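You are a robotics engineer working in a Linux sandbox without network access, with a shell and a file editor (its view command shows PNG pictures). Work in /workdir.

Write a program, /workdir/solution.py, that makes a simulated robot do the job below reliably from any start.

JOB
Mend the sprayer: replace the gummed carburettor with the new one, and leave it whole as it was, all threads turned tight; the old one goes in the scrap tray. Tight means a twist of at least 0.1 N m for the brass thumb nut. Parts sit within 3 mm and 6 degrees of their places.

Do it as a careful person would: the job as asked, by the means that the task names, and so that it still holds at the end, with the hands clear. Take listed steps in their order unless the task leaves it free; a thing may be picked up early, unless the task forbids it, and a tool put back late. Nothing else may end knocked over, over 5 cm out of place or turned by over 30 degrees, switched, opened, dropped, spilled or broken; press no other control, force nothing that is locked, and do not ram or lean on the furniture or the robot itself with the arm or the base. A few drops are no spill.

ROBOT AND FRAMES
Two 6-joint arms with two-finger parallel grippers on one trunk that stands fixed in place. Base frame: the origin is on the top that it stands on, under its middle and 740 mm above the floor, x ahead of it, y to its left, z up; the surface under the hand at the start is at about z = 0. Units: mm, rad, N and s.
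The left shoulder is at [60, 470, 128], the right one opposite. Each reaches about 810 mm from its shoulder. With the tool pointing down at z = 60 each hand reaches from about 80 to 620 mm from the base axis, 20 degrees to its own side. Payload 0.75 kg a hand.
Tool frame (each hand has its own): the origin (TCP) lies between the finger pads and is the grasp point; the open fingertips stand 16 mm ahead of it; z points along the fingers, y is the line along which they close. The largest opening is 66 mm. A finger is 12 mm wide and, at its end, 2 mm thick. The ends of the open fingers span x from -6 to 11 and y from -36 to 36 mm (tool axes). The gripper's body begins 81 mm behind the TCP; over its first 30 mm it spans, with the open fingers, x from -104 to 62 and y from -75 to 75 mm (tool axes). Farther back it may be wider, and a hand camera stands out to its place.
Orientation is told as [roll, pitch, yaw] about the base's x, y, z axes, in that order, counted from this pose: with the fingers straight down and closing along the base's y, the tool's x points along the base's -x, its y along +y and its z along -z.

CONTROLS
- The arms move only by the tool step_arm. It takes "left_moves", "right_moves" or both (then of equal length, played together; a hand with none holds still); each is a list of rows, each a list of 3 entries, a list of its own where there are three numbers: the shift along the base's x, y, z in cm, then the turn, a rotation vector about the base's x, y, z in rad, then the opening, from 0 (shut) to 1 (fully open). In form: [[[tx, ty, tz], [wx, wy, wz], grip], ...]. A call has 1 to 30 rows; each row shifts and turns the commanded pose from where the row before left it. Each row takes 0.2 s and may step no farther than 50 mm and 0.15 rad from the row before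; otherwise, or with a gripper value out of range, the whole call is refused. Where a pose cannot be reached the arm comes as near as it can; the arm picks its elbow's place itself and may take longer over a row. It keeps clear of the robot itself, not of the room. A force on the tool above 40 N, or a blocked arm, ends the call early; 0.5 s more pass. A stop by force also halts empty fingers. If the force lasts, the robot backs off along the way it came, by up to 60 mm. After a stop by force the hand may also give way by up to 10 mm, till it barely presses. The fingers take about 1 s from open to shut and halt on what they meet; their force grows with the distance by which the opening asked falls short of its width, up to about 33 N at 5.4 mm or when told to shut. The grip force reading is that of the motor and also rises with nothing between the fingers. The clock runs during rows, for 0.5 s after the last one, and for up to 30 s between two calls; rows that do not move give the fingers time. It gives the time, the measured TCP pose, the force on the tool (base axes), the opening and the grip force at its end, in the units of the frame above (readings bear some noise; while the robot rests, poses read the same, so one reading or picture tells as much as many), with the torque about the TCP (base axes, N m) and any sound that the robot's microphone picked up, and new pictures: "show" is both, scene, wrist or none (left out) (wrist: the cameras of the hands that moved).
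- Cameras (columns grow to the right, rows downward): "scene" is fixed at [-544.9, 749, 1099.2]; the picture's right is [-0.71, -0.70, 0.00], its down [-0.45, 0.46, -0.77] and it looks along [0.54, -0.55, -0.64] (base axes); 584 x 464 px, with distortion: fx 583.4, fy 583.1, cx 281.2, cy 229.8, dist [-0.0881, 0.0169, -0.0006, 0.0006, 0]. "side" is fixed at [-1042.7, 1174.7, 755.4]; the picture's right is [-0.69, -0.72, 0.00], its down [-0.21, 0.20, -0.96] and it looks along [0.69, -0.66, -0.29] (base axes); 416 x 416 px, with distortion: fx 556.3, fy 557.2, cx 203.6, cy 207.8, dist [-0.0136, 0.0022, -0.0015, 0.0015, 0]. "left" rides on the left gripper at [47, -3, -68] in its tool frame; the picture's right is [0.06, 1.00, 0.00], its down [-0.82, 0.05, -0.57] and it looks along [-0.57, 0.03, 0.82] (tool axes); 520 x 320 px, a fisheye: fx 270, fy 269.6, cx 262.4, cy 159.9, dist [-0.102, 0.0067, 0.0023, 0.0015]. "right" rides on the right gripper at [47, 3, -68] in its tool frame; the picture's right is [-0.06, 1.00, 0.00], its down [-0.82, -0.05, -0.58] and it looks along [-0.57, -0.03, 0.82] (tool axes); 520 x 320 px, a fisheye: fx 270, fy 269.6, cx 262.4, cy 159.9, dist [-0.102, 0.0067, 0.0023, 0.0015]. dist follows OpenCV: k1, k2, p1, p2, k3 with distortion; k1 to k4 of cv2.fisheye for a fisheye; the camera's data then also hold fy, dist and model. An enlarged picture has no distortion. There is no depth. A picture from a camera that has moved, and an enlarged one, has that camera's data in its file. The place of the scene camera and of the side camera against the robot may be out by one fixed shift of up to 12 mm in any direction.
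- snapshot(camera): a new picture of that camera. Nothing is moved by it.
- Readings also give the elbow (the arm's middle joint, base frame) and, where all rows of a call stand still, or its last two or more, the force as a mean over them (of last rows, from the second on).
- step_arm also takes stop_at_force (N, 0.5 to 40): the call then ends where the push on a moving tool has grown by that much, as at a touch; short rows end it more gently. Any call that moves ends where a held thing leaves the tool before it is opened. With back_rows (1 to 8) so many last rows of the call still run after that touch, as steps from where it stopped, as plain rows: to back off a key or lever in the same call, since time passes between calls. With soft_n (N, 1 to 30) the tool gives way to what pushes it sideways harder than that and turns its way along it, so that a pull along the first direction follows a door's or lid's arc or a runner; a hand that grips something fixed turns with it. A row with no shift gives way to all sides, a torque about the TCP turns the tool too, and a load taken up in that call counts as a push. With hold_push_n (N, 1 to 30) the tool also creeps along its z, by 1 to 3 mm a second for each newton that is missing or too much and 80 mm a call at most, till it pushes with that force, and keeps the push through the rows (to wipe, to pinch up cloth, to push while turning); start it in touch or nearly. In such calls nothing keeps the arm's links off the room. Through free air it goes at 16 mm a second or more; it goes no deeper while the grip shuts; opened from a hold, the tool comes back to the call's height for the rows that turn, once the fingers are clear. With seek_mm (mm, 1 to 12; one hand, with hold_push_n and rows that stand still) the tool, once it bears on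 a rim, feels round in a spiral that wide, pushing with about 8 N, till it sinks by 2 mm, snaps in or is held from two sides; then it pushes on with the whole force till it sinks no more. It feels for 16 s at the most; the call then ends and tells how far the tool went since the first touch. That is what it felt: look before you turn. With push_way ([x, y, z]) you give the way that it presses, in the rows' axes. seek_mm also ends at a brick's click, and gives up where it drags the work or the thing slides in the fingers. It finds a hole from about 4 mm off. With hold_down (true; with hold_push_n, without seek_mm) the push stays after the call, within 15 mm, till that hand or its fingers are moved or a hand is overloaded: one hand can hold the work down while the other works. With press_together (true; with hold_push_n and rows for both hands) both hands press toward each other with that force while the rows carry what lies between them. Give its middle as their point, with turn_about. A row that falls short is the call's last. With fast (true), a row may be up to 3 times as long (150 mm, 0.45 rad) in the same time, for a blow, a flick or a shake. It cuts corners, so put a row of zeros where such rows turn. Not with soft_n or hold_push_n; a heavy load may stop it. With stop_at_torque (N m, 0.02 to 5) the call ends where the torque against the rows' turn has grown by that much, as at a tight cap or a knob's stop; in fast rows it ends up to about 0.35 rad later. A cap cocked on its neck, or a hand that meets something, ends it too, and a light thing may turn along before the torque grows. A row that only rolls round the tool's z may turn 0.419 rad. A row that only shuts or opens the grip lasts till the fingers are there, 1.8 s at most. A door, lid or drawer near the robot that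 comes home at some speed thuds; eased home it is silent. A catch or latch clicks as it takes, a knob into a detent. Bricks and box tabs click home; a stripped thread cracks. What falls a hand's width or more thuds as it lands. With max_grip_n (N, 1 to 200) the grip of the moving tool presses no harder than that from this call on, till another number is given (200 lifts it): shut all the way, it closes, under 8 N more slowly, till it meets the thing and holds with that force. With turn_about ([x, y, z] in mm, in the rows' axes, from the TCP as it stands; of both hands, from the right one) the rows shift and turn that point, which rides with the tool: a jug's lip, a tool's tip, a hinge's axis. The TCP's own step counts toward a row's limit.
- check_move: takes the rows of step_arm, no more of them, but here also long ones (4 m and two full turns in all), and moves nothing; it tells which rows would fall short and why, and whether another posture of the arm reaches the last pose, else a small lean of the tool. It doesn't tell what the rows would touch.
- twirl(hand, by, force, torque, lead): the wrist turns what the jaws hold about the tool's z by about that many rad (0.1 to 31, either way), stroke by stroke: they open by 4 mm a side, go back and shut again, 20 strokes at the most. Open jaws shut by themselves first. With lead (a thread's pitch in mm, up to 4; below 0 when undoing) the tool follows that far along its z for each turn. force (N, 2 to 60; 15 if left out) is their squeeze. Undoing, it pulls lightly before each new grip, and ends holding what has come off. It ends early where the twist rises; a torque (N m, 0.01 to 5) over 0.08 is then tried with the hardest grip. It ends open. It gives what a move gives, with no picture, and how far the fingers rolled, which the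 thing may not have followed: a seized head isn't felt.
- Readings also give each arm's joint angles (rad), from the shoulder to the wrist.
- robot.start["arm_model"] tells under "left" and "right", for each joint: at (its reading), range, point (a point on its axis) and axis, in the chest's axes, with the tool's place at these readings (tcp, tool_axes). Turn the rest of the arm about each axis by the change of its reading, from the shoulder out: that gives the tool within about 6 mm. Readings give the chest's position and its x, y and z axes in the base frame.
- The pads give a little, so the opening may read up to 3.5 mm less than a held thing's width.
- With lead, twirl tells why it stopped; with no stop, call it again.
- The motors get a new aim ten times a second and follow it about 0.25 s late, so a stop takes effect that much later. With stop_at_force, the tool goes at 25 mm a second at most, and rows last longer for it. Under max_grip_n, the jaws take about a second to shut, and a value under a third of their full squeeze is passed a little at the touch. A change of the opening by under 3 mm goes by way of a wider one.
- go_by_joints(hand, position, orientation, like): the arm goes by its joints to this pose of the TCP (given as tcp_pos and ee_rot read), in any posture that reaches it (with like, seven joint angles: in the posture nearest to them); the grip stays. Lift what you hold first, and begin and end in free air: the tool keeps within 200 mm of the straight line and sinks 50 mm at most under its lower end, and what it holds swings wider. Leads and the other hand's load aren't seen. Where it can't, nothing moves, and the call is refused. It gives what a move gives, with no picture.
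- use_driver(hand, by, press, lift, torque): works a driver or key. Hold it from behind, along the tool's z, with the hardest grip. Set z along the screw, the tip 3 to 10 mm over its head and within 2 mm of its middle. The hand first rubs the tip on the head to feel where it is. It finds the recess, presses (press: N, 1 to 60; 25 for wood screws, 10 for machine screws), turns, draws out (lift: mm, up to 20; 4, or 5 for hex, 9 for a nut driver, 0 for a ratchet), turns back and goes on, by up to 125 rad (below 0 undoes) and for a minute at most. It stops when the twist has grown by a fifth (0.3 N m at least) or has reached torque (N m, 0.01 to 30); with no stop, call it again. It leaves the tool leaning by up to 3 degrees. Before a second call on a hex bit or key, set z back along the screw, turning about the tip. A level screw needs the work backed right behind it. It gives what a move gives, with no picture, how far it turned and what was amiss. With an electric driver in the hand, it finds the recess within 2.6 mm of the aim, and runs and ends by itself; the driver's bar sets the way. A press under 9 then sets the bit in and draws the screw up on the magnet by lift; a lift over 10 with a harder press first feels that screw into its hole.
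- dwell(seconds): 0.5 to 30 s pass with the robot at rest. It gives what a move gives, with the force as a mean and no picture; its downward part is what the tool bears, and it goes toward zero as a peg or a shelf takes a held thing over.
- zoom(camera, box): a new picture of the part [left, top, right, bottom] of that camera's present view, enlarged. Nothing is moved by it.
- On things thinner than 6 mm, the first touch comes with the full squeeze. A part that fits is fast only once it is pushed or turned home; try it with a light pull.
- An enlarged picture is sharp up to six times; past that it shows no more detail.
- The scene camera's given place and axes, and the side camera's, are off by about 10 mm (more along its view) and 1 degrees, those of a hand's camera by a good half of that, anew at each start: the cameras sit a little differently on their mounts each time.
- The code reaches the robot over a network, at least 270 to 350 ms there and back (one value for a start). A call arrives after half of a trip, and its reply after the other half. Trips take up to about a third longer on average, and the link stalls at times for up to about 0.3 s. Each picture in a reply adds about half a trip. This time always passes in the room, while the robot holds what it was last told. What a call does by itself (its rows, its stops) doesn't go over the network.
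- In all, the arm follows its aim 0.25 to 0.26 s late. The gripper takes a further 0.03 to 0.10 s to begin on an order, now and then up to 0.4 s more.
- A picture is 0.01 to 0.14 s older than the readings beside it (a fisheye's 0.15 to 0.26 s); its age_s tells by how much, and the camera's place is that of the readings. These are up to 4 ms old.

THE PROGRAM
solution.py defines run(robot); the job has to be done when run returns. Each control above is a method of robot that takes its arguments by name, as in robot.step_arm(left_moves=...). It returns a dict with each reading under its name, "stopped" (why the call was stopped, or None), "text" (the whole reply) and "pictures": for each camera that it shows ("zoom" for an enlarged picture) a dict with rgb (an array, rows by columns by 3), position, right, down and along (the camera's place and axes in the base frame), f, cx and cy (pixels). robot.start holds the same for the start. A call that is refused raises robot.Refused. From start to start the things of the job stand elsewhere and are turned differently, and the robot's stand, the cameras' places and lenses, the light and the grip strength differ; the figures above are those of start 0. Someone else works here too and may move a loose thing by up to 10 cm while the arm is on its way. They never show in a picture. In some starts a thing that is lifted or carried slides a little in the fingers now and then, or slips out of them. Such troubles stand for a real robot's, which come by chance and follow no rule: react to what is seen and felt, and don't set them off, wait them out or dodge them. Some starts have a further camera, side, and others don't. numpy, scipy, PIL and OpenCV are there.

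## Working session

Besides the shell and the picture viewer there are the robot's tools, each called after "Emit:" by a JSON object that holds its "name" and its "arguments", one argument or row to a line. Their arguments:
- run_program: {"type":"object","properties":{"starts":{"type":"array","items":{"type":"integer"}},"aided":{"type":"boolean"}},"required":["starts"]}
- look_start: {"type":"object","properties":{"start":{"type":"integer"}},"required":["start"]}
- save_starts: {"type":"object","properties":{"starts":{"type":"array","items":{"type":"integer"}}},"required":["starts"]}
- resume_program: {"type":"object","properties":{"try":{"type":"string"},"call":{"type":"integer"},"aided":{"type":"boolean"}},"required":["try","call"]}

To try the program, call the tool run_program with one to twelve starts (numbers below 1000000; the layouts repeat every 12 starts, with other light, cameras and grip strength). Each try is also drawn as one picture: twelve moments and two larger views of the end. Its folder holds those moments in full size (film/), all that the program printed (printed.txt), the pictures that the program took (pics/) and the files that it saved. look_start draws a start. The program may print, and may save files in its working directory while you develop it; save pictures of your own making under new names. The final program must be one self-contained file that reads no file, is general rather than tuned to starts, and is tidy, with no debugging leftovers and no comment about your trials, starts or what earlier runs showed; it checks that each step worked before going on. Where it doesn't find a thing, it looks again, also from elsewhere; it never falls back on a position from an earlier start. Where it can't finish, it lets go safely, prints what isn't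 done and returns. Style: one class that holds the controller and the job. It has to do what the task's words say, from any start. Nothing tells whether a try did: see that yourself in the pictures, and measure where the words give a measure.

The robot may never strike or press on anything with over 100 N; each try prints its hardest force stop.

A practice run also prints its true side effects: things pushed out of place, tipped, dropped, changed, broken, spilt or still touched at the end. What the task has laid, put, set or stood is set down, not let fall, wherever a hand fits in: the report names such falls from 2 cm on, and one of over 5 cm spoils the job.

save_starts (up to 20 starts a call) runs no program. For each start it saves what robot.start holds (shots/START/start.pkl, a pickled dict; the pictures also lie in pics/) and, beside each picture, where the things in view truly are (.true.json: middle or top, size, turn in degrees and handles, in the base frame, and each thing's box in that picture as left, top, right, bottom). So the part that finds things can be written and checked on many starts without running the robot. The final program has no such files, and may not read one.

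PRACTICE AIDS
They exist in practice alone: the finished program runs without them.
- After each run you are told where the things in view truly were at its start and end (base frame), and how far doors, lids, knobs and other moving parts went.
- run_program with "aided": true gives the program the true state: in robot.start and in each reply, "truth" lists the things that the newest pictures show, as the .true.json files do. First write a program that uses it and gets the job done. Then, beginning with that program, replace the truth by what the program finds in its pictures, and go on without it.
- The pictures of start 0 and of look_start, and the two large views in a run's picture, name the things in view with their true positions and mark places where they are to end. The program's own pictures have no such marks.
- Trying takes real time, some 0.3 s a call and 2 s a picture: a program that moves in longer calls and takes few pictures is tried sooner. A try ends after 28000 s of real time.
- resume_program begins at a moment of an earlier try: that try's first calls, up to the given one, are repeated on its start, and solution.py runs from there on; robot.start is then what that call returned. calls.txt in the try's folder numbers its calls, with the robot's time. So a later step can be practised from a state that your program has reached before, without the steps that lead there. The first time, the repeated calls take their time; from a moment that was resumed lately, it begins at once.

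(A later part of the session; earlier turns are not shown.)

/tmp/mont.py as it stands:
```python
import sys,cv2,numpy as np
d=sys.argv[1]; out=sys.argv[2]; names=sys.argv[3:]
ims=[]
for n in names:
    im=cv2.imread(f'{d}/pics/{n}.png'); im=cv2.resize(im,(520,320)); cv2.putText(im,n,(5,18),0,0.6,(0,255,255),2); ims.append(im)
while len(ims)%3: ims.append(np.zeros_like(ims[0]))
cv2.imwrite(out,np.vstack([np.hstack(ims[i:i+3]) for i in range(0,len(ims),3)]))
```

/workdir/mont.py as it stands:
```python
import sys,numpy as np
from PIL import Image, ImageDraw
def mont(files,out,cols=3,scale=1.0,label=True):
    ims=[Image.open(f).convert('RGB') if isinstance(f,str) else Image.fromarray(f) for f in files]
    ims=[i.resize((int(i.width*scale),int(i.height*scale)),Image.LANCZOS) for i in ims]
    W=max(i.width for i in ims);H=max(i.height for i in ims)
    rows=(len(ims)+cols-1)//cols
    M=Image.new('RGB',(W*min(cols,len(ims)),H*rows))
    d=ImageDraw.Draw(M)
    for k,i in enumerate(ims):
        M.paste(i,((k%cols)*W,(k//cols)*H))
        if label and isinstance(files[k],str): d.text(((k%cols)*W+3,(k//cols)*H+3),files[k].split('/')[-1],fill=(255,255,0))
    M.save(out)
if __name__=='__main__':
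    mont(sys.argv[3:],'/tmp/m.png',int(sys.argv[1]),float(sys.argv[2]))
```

```bash
cd /workdir; python3 /tmp/mont.py runs/063_start468006 /tmp/m.png 184_left 196_left 209_left; grep -h -A1 -E " grasp n=1 .* o 56\.[0-9] " runs/04[3-9]_*/trace.txt runs/05*/trace.txt runs/06*/trace.txt | grep -B1 "lift n=1[5-9]" | grep -v '^--' | sed 's/\[ */[/g' | cut -d' ' -f3- | cut -c1-100 | paste - - | cut -c1-210 | head -60
```

```text
l grasp n=1 [160.6  63.9 171. ] [-1.2 -0.2 -0.9] F [-0.3  0.2 -0.6] Mz 0.01 o 56.1 g 33.1 	l lift n=17 [160.4  64.7 254.5] [-0.8 -0.2 -0.2] F [-2.8 10.5 -7.5] Mz 0.02 o 56.1 g 33.2 
l grasp n=1 [151.5  61.5 170.1] [-0.8 -0.1  0.5] F [1.2 -4.2  3.1] Mz 0.03 o 56.2 g 33.0 	l lift n=17 [150.7  62.2 249.1] [-0.5  0.   0.4] F [-2.6  9.2 -7. ] Mz 0.01 o 56.2 g 32.4 
l grasp n=1 [145.7  60.3 170.5] [-1.1 -0.  -0.7] F [0.9 -1.8  0.5] Mz 0.0 o 56.4 g 28.3 	l lift n=17 [144.3  62.2 250.6] [-0.5 -0.  -0.8] F [-1.6  6.2 -7.9] Mz 0.01 o 56.4 g 29.0 
l grasp n=1 [154.9  42.5 169.4] [-0.7 -0.2 -0.2] F [-1.3  4.6  0.5] Mz 0.02 o 56.1 g 33.1 	l lift n=17 [153.6  42.7 249.3] [-0.1 -0.1  0.1] F [-4.  13.3 -7.5] Mz 0.0 o 56.1 g 32.2 
r grasp n=1 [143.8 -42.  171.2] [0.6 0.1 0.1] F [0.6  2.4 -0.2] Mz -0.01 o 56.3 g 29.9 	r lift n=17 [142.4 -43.  255.3] [0.6  0.1 -0.4] F [-3.9 -13.1  -8.2] Mz 0.01 o 56.3 g 30.1 
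r grasp n=1 [146.3 -40.  170.5] [0.  -0.2 -0.6] F [2.3 9.  1. ] Mz 0.0 o 56.2 g 27.9 	r lift n=17 [144.9 -41.1 258.6] [0.8 -0.4 -0.5] F [-2.8 -13.5  -9.2] Mz 0.02 o 56.2 g 27.8 
l grasp n=1 [150.   39.5 171. ] [-0.8 -0.1 -1.6] F [3.6 -13.4   6.2] Mz 0.02 o 56.4 g 32.4 	l lift n=17 [148.6  41.5 254.3] [-0.8 -0.  -1.7] F [-3.1 13.1 -8.1] Mz -0.02 o 56.4 g 32.5 
r grasp n=1 [143.7 -40.2 168.1] [0.2 -0.1  0.1] F [1.  3.6 5.3] Mz 0.0 o 56.2 g 31.6 	r lift n=17 [143.5 -40.5 248.4] [-0.1  0.1  0.5] F [-3.  -12.2  -7.6] Mz 0.01 o 56.2 g 31.9 
l grasp n=1 [152.1  61.8 169.2] [-0.6  0.2  0.6] F [1.6 -8.2  0.4] Mz 0.02 o 56.4 g 32.5 	l lift n=17 [151.4  63.  253.6] [-0.4  0.2  0.5] F [-3.  12.  -9.1] Mz 0.03 o 56.4 g 32.8 
l grasp n=1 [156.6  39.1 170.8] [-0.4  0.3 -0.7] F [1.1 -6.5  0.4] Mz 0.02 o 56.1 g 33.3 	l lift n=17 [155.8  40.  259. ] [-0.9  0.2 -1.1] F [-3.1 13.8 -8. ] Mz 0.0 o 56.1 g 32.5 
l grasp n=1 [152.6  62.5 171.1] [-0.8  0.2 -1.1] F [1.9 -9.6  2.7] Mz 0.02 o 56.4 g 32.7 	l lift n=17 [152.3  63.6 252.5] [-0.7  0.2 -1. ] F [-2.4  9.2 -8.5] Mz -0.02 o 56.4 g 32.7 
r grasp n=1 [151.2 -42.3 170.1] [0.9 -0.1  0.2] F [2.2 5.2 1.3] Mz -0.02 o 56.5 g 32.6 	r lift n=17 [151.  -43.  252.8] [0.5  0.  -0.1] F [-3.7 -13.9  -9.3] Mz 0.03 o 56.5 g 32.7 
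r grasp n=1 [142.8 -41.5 169.3] [0.1  0.  -0.5] F [1.5 7.5 1.5] Mz 0.01 o 56.2 g 32.6 	r lift n=17 [140.6 -43.9 254.1] [0.3 -0.1 -0.9] F [-2.3 -9.9 -8. ] Mz -0.03 o 56.2 g 33.0 
r grasp n=1 [145.7 -41.1 170.2] [0.5 -0.1 -0.2] F [1.3 4.7 0.3] Mz -0.03 o 56.0 g 32.4 	r lift n=17 [144.4 -42.4 255.4] [0.9 -0.2 -0.2] F [-2.4 -12.7  -8.8] Mz -0.02 o 56.0 g 32.8 
l grasp n=1 [146.8  39.2 169.6] [-0.6  0.3 -1.8] F [1.8 -11.   -0.1] Mz 0.01 o 56.3 g 32.9 	l lift n=17 [145.2  41.4 258.8] [-1.   0.1 -2. ] F [-4.2 13.2 -8.7] Mz -0.03 o 56.3 g 32.8 
r grasp n=1 [142.6 -39.2 170.7] [0.7  0.1 -0. ] F [3.3 15.1  3.6] Mz 0.02 o 56.4 g 27.0 	r lift n=17 [142.5 -40.9 256.3] [0.9 -0.   0.2] F [-1.2 -11.3  -7.3] Mz 0.02 o 56.4 g 26.6 
l grasp n=1 [151.3  61.1 170.8] [-0.6  0.3  0.5] F [1.7 -8.7  3. ] Mz 0.02 o 56.2 g 32.8 	l lift n=17 [150.9  63.1 251.9] [-0.2  0.1  0.3] F [-2.4 11.4 -7.7] Mz 0.01 o 56.2 g 32.6 
l grasp n=1 [151.9  37.5 168.2] [0.2  0.  -0.5] F [-0.6  2.7  3.7] Mz 0.04 o 56.4 g 32.7 	l lift n=17 [151.1  38.2 247.3] [0.5  0.1 -1.2] F [-3.2 13.3 -8. ] Mz -0.02 o 56.4 g 33.3 
l grasp n=1 [152.5  62.1 169. ] [-1.  -0.1 -0.4] F [-2.5  6.1 -0.4] Mz 0.03 o 56.2 g 32.8 	l lift n=17 [152.3  61.6 248.8] [-0.3 -0.  -0.3] F [-2.9 12.8 -7.5] Mz 0.01 o 56.2 g 32.8 
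r grasp n=1 [147.8 -42.2 171.2] [0.8 0.1 0.2] F [1.3 5.7 0.1] Mz 0.0 o 56.3 g 32.9 	r lift n=17 [147.3 -43.7 258.2] [0.9  0.1 -0.1] F [-3.1 -14.3  -9.4] Mz -0.02 o 56.3 g 33.1 
l grasp n=1 [151.   64.7 171.3] [-1.2  0.  -2.1] F [3.2 -14.1   6.3] Mz -0.05 o 56.2 g 32.8 	l lift n=17 [150.6  66.8 252.9] [-0.7  0.2 -1. ] F [-2.2 10.2 -7.7] Mz 0.02 o 56.2 g 33.5 
l grasp n=1 [149.5  61.6 170.8] [-1.1 -0.2  0.1] F [1.  -2.4 -0.1] Mz -0.03 o 56.4 g 29.9 	l lift n=17 [148.2  63.5 253.2] [-0.6  0.   0.1] F [-2.1 10.5 -7.5] Mz 0.04 o 56.4 g 29.8 
l grasp n=1 [146.1  64.7 171.2] [-1.1 -0.3 -0.1] F [0.4 -5.7  0.7] Mz 0.01 o 56.5 g 31.7 	l lift n=17 [145.5  65.3 253.3] [-1.1 -0.1 -0.1] F [-1.8  8.7 -6.9] Mz 0.01 o 56.5 g 31.8 
l grasp n=1 [153.9  42.2 169.7] [-1.  -0.2  0.2] F [3.1 -11.2   3.9] Mz -0.04 o 56.3 g 32.5 	l lift n=17 [153.4  43.6 251.9] [-0.8 -0.   0.5] F [-3.3 12.8 -8.4] Mz 0.03 o 56.3 g 32.7 
r grasp n=1 [142.4 -43.  170.7] [0.7 0.1 0.2] F [-0.3  2.2  0.1] Mz -0.02 o 56.2 g 33.3 	r lift n=17 [141.5 -45.1 257.4] [0.9  0.2 -0.2] F [-4.  -13.1  -8.6] Mz 0.02 o 56.2 g 33.2 
r grasp n=1 [146.3 -40.6 170.9] [0.6 -0.1 -0.4] F [-0.2  2.2  1. ] Mz -0.01 o 56.3 g 33.0 	r lift n=17 [144.9 -42.7 256.4] [1.  -0.1 -0.3] F [-2.6 -13.5  -9. ] Mz 0.04 o 56.3 g 32.9 
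l grasp n=1 [148.3  40.8 169.2] [-0.8 -0.1 -1.4] F [2.2 -11.    0.4] Mz 0.0 o 56.2 g 31.0 	l lift n=17 [147.   43.2 256.3] [-0.8 -0.1 -1.6] F [-3.8 13.2 -8.5] Mz 0.0 o 56.2 g 30.7 
r grasp n=1 [145.4 -39.3 169.7] [0.9 -0.2  0.3] F [1.5 6.9 8.6] Mz -0.01 o 56.3 g 33.0 	r lift n=17 [144.7 -39.1 248.5] [0.1 -0.1  0.6] F [-2.  -12.9  -7.5] Mz 0.01 o 56.3 g 33.3 
l grasp n=1 [150.1  60.6 171.3] [-0.6 -0.   0. ] F [2.2 -11.3   3.8] Mz 0.03 o 56.5 g 31.5 	l lift n=17 [149.2  62.3 253.6] [-0.4  0.  -0.1] F [-2.7 12.6 -8.3] Mz -0.02 o 56.5 g 32.3 
l grasp n=1 [151.8  38.9 169.4] [-0.4  0.  -0.6] F [2.3 -11.9   2.2] Mz 0.02 o 56.1 g 32.5 	l lift n=17 [151.   39.9 254.8] [-0.7 -0.  -1.1] F [-2.2 13.1 -8.8] Mz -0.01 o 56.1 g 33.4 
l grasp n=1 [154.6  66.5 170.5] [-0.8 -0.3  0.5] F [3.2 -12.4   5.4] Mz 0.03 o 56.2 g 32.7 	l lift n=17 [154.5  67.5 251.7] [-0.5 -0.3  1.1] F [-1.4  7.8 -7.6] Mz -0.01 o 56.2 g 32.3 
r grasp n=1 [148.9 -42.7 169.4] [0.8 -0.1  0.5] F [1.2 9.5 2.8] Mz -0.01 o 56.3 g 33.1 	r lift n=17 [148.8 -44.3 254.4] [0.6 -0.   0.3] F [-2.9 -13.5  -8.8] Mz 0.04 o 56.3 g 32.8 
l grasp n=1 [149.1  63.2 170.2] [-0.8 -0.4 -1.6] F [1.2 -6.8  0.7] Mz -0.01 o 56.2 g 32.2 	l lift n=17 [148.9  64.2 255. ] [-0.7 -0.3 -0.9] F [-3.4 11.4 -8.4] Mz 0.01 o 56.2 g 33.3 
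l grasp n=1 [151.2  61.5 170.5] [-0.2  0.  -0. ] F [0.5 -1.7  3.6] Mz 0.04 o 56.2 g 32.8 	l lift n=17 [150.   63.6 250.1] [0.5  0.1 -0.1] F [-1.5 11.3 -7.7] Mz -0.01 o 56.2 g 32.7 
l grasp n=1 [143.7  60.7 168.8] [-1.1 -0.  -0.2] F [0.9 -2.2  6.4] Mz -0.02 o 56.4 g 33.4 	l lift n=17 [143.1  61.8 247.5] [-0.5  0.1 -0.4] F [-2.8 11.1 -7.2] Mz -0.01 o 56.4 g 33.2 
l grasp n=1 [155.4  41.9 170.6] [-0.8  0.   0.6] F [4.1 -15.5   3.8] Mz -0.02 o 56.0 g 33.1 	l lift n=17 [154.2  44.2 256.7] [-1.1 -0.1  0.9] F [-3.6 12.3 -8.6] Mz -0.01 o 56.0 g 33.0 
l grasp n=1 [149.6  62.3 169.6] [-0.8 -0.1 -0.4] F [0.5 -5.  -0.4] Mz -0.02 o 56.5 g 32.9 	l lift n=17 [149.1  63.6 250. ] [-0.4  0.1 -0.3] F [-2.1  9.  -7.6] Mz -0.04 o 56.5 g 32.9 
l grasp n=1 [152.5  60.7 169.3] [-0.9 -0.2  0. ] F [1.5 -11.1   6.5] Mz 0.01 o 56.3 g 32.5 	l lift n=17 [152.5  62.4 251.4] [-0.5 -0.1 -0.2] F [-2.4 11.1 -7.4] Mz 0.0 o 56.3 g 33.1 
l grasp n=1 [155.4  42.3 169.8] [-0.7 -0.2  0.4] F [2.5 -6.3 -0.5] Mz 0.0 o 56.1 g 33.1 	l lift n=17 [154.4  43.  255.9] [-0.7 -0.2  1. ] F [-3.2 12.3 -9. ] Mz 0.01 o 56.1 g 32.7 
r grasp n=1 [141.7 -42.4 168.9] [0.4 -0.3 -0.1] F [2.2 11.1  2.7] Mz -0.01 o 56.3 g 32.9 	r lift n=17 [140.9 -44.1 256.1] [0.9 -0.3 -0.6] F [-3.  -12.2  -7.9] Mz -0.01 o 56.3 g 33.4 
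r grasp n=1 [142.3 -41.9 170.4] [0.5 -0.  -0.8] F [0.  1.6 0.4] Mz -0.01 o 56.4 g 32.1 	r lift n=17 [140.9 -43.3 257.7] [1.1 -0.1 -1.1] F [-2.9 -13.8  -9. ] Mz -0.02 o 56.4 g 33.0 
r grasp n=1 [147.4 -40.4 168.7] [0.4  0.1 -0.4] F [-0.1  4.5  0. ] Mz -0.01 o 56.1 g 33.1 	r lift n=17 [146.1 -42.2 255.5] [0.8  0.1 -0.3] F [-1.8 -10.7  -7.6] Mz -0.03 o 56.1 g 33.0 
l grasp n=1 [150.6  40.3 170.6] [-0.7 -0.2 -1.5] F [0.7 -5.4 -0.4] Mz 0.01 o 56.4 g 32.2 	l lift n=17 [149.7  42.6 255.8] [-0.7 -0.2 -1.6] F [-2.9 12.1 -8.3] Mz 0.0 o 56.4 g 32.7 
r grasp n=1 [146.1 -39.8 169.5] [0.9 -0.  -0.1] F [1.5 6.7 6.3] Mz -0.05 o 56.2 g 30.8 	r lift n=17 [145.7 -39.7 251. ] [0.9 0.3 0.4] F [-2.  -11.9  -8.8] Mz -0.01 o 56.2 g 31.0 
l grasp n=1 [150.   60.8 171.2] [-0.9  0.1 -0.1] F [0.7 -6.5  2.8] Mz 0.05 o 56.4 g 32.7 	l lift n=17 [149.6  63.4 249.7] [-0.2  0.1  0.2] F [-1.4  8.8 -8.3] Mz -0.02 o 56.4 g 32.6 
l grasp n=1 [152.3  37.7 172. ] [-0.6 -0.2 -0.4] F [3.1 -14.1   2.8] Mz -0.01 o 56.3 g 33.0 	l lift n=17 [151.1  39.1 258.5] [-1.  -0.3 -1. ] F [-2.6 13.2 -7.8] Mz 0.01 o 56.3 g 32.9 
l grasp n=1 [150.8  61.4 170.5] [-1.  -0.2 -0.3] F [1.8 -12.9   4.4] Mz -0.01 o 56.4 g 32.9 	l lift n=17 [150.3  62.9 249. ] [-0.6 -0.  -0.1] F [-1.8  7.3 -7.6] Mz -0.02 o 56.4 g 33.2 
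r grasp n=1 [150.2 -40.7 170.5] [0.8 -0.2  0.1] F [3.3 11.7  9. ] Mz 0.06 o 56.1 g 26.9 	r lift n=17 [150.3 -41.6 252.4] [0.7 -0.  -0.2] F [-3.5 -13.   -8.7] Mz -0.05 o 56.1 g 26.6 
l grasp n=1 [153.1  62.1 170.5] [-1.  -0.2 -1.6] F [0.4 -2.4  0.1] Mz 0.01 o 56.3 g 33.0 	l lift n=17 [152.5  63.8 252. ] [-0.6 -0.1 -0.9] F [-2.2  8.7 -7.6] Mz 0.04 o 56.3 g 32.8 
l grasp n=1 [154.   60.6 169. ] [-1.  -0.1  0.2] F [-0.8 -0.9  5. ] Mz -0.01 o 56.2 g 33.1 	l lift n=17 [153.4  61.7 248.6] [-0.3 -0.   0.2] F [-2.4 12.3 -7. ] Mz 0.0 o 56.2 g 32.5 
l grasp n=1 [144.9  61.1 170.6] [-0.6 -0.1 -1.3] F [1.8 -5.   0. ] Mz -0.01 o 56.5 g 32.7 	l lift n=17 [143.9  62.8 254.2] [-0.4  0.  -1.4] F [-1.1  8.3 -6.5] Mz -0.01 o 56.5 g 32.4 
l grasp n=1 [156.5  41.5 170.4] [-0.6 -0.2  0.5] F [-0.2 -1.2  0.8] Mz -0.01 o 56.6 g 32.1 	l lift n=17 [155.2  43.  253.9] [-0.5 -0.2  0.9] F [-2.9 13.6 -8.9] Mz -0.03 o 56.6 g 31.4 
l grasp n=1 [150.7  61.5 169. ] [-0.7 -0.1  0.5] F [2.5 -11.2   1.3] Mz 0.01 o 56.3 g 32.9 	l lift n=17 [150.   63.2 250.6] [-0.3  0.2  0.4] F [-1.6  8.6 -7.1] Mz 0.0 o 56.2 g 32.5 
l grasp n=1 [151.5  61.2 170.5] [-0.2 -0.2 -0.5] F [3.3 -14.2   5.3] Mz -0.03 o 56.4 g 30.2 	l lift n=17 [150.4  62.7 253.4] [0.1 -0.3 -0.4] F [-2.5 10.1 -8.3] Mz 0.01 o 56.4 g 30.3 
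r grasp n=1 [144.7 -42.5 168.8] [0.6  0.  -0.6] F [3.  8.9 6.2] Mz 0.03 o 56.3 g 30.9 	r lift n=17 [143.5 -44.4 252.8] [0.7 -0.1 -1.1] F [-3.  -13.3  -8.6] Mz 0.01 o 56.3 g 30.9 
l grasp n=1 [152.4  62.4 170.3] [-1.1 -0.4 -2.3] F [-0.3  1.2  3.5] Mz 0.04 o 56.3 g 32.6 	l lift n=17 [151.9  63.4 249.7] [-0.4 -0.2 -1.4] F [-3.9 12.  -8. ] Mz -0.04 o 56.3 g 32.7 
```

View /tmp/m.png

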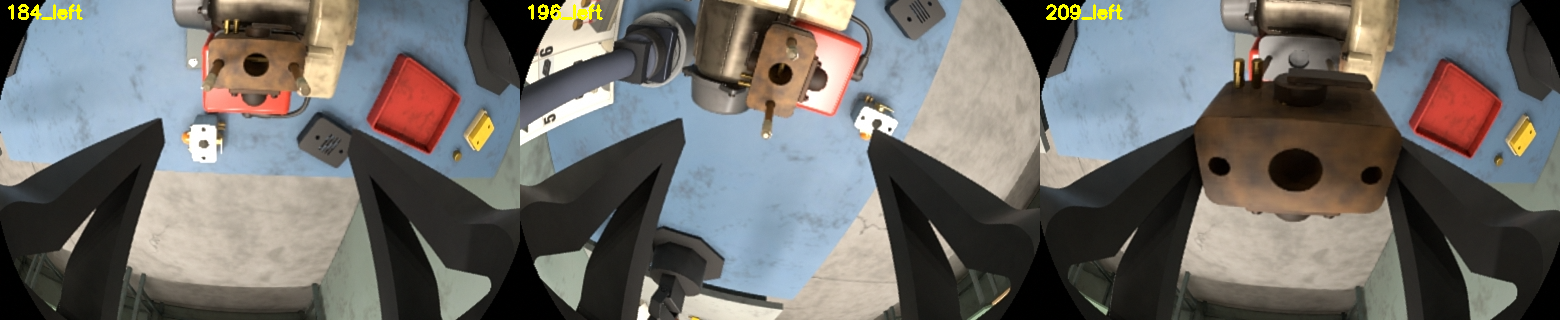

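```bash
cd /workdir; python3 - <<'E'
import cv2,glob,numpy as np
ims=[]
for d in sorted(glob.glob('runs/063_*')):
    im=cv2.imread(sorted(glob.glob(d+'/film/*.png'))[-1]);im=cv2.resize(im,(440,350));cv2.putText(im,d.split('start')[1],(5,22),0,.7,(0,255,255),2);ims.append(im)
cv2.imwrite('/tmp/ends.png',np.vstack([np.hstack(ims[i:i+4]) for i in (0,4,8)]))
E
cmp solution.py runs/063_start900011/solution.py && cmp solution.py prog.py && echo "solution.py is the tried program"; grep -nE "^(import|from|class) |open\(|truth|pickle|print\(" solution.py
```

```text
solution.py is the tried program
2:from itertools import chain, product
3:from types import SimpleNamespace
5:import cv2
6:import numpy as np
7:from scipy.spatial.transform import Rotation
711:class Mechanic:
765:        print("Not done: " + "; ".join(job[0] for job in jobs) if jobs else "The sprayer is mended.")
777:                print(f"Trying to {what}: {trouble}")
```

View /tmp/ends.png

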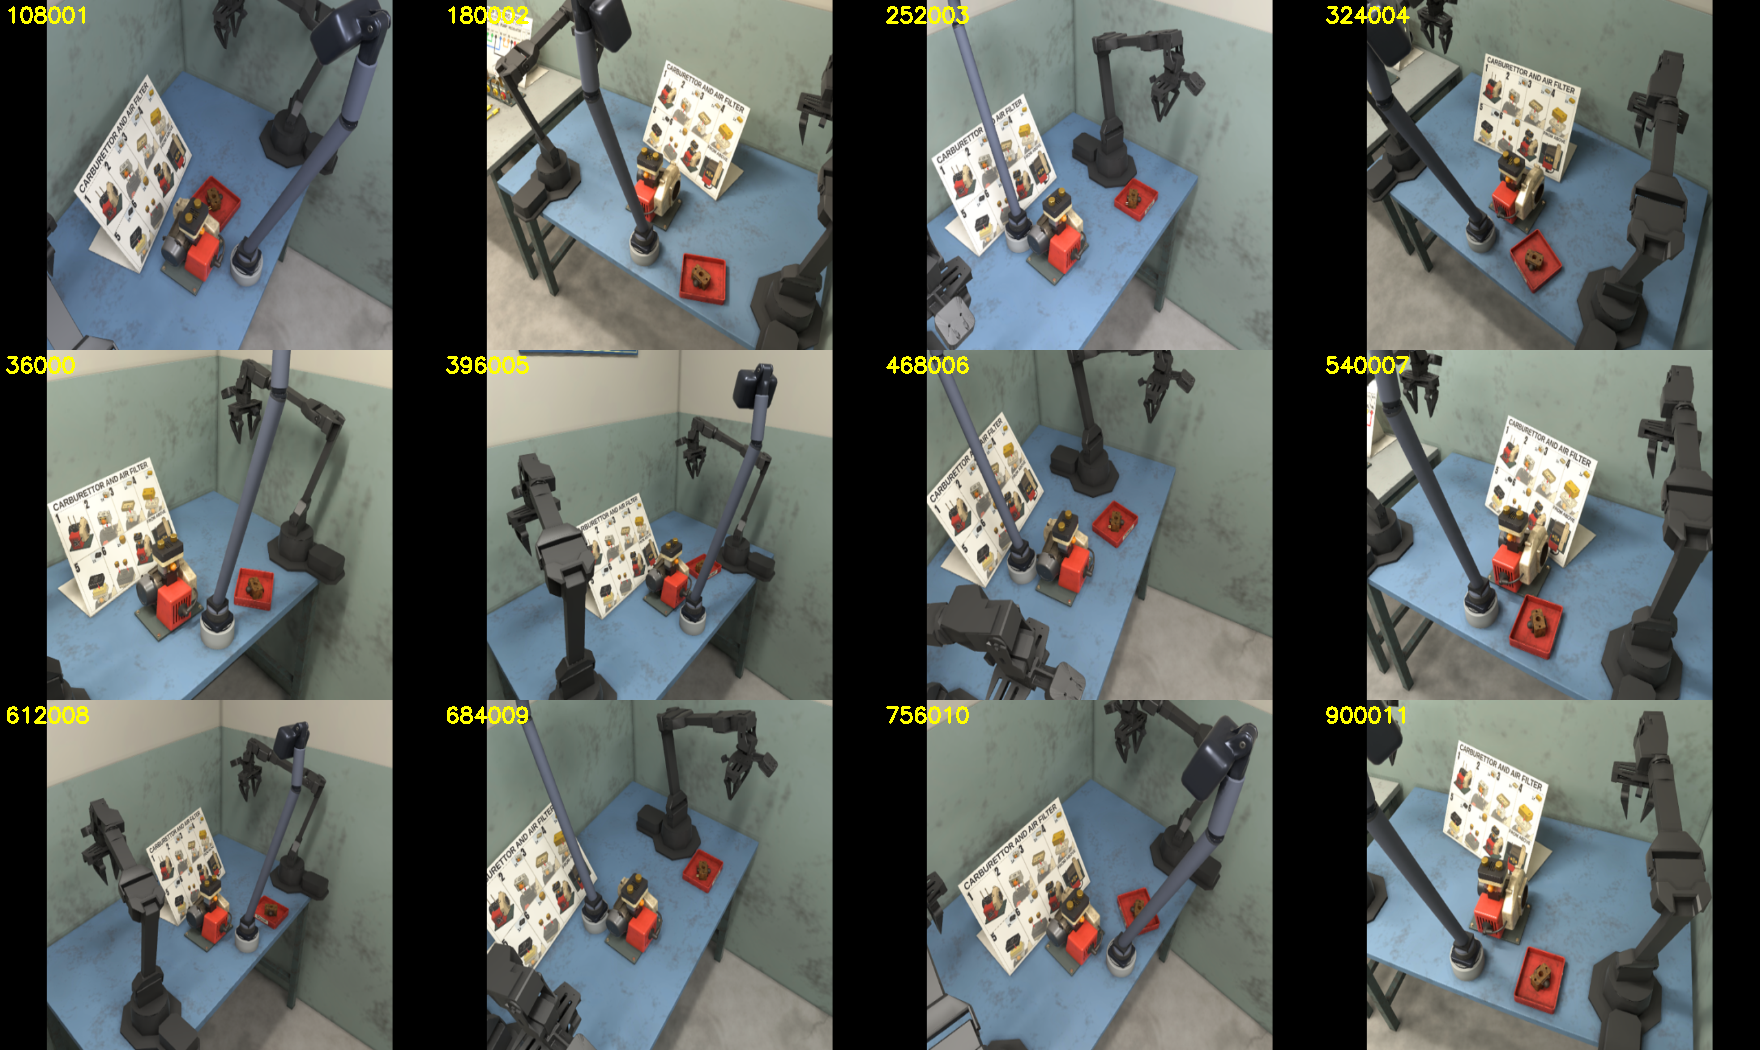

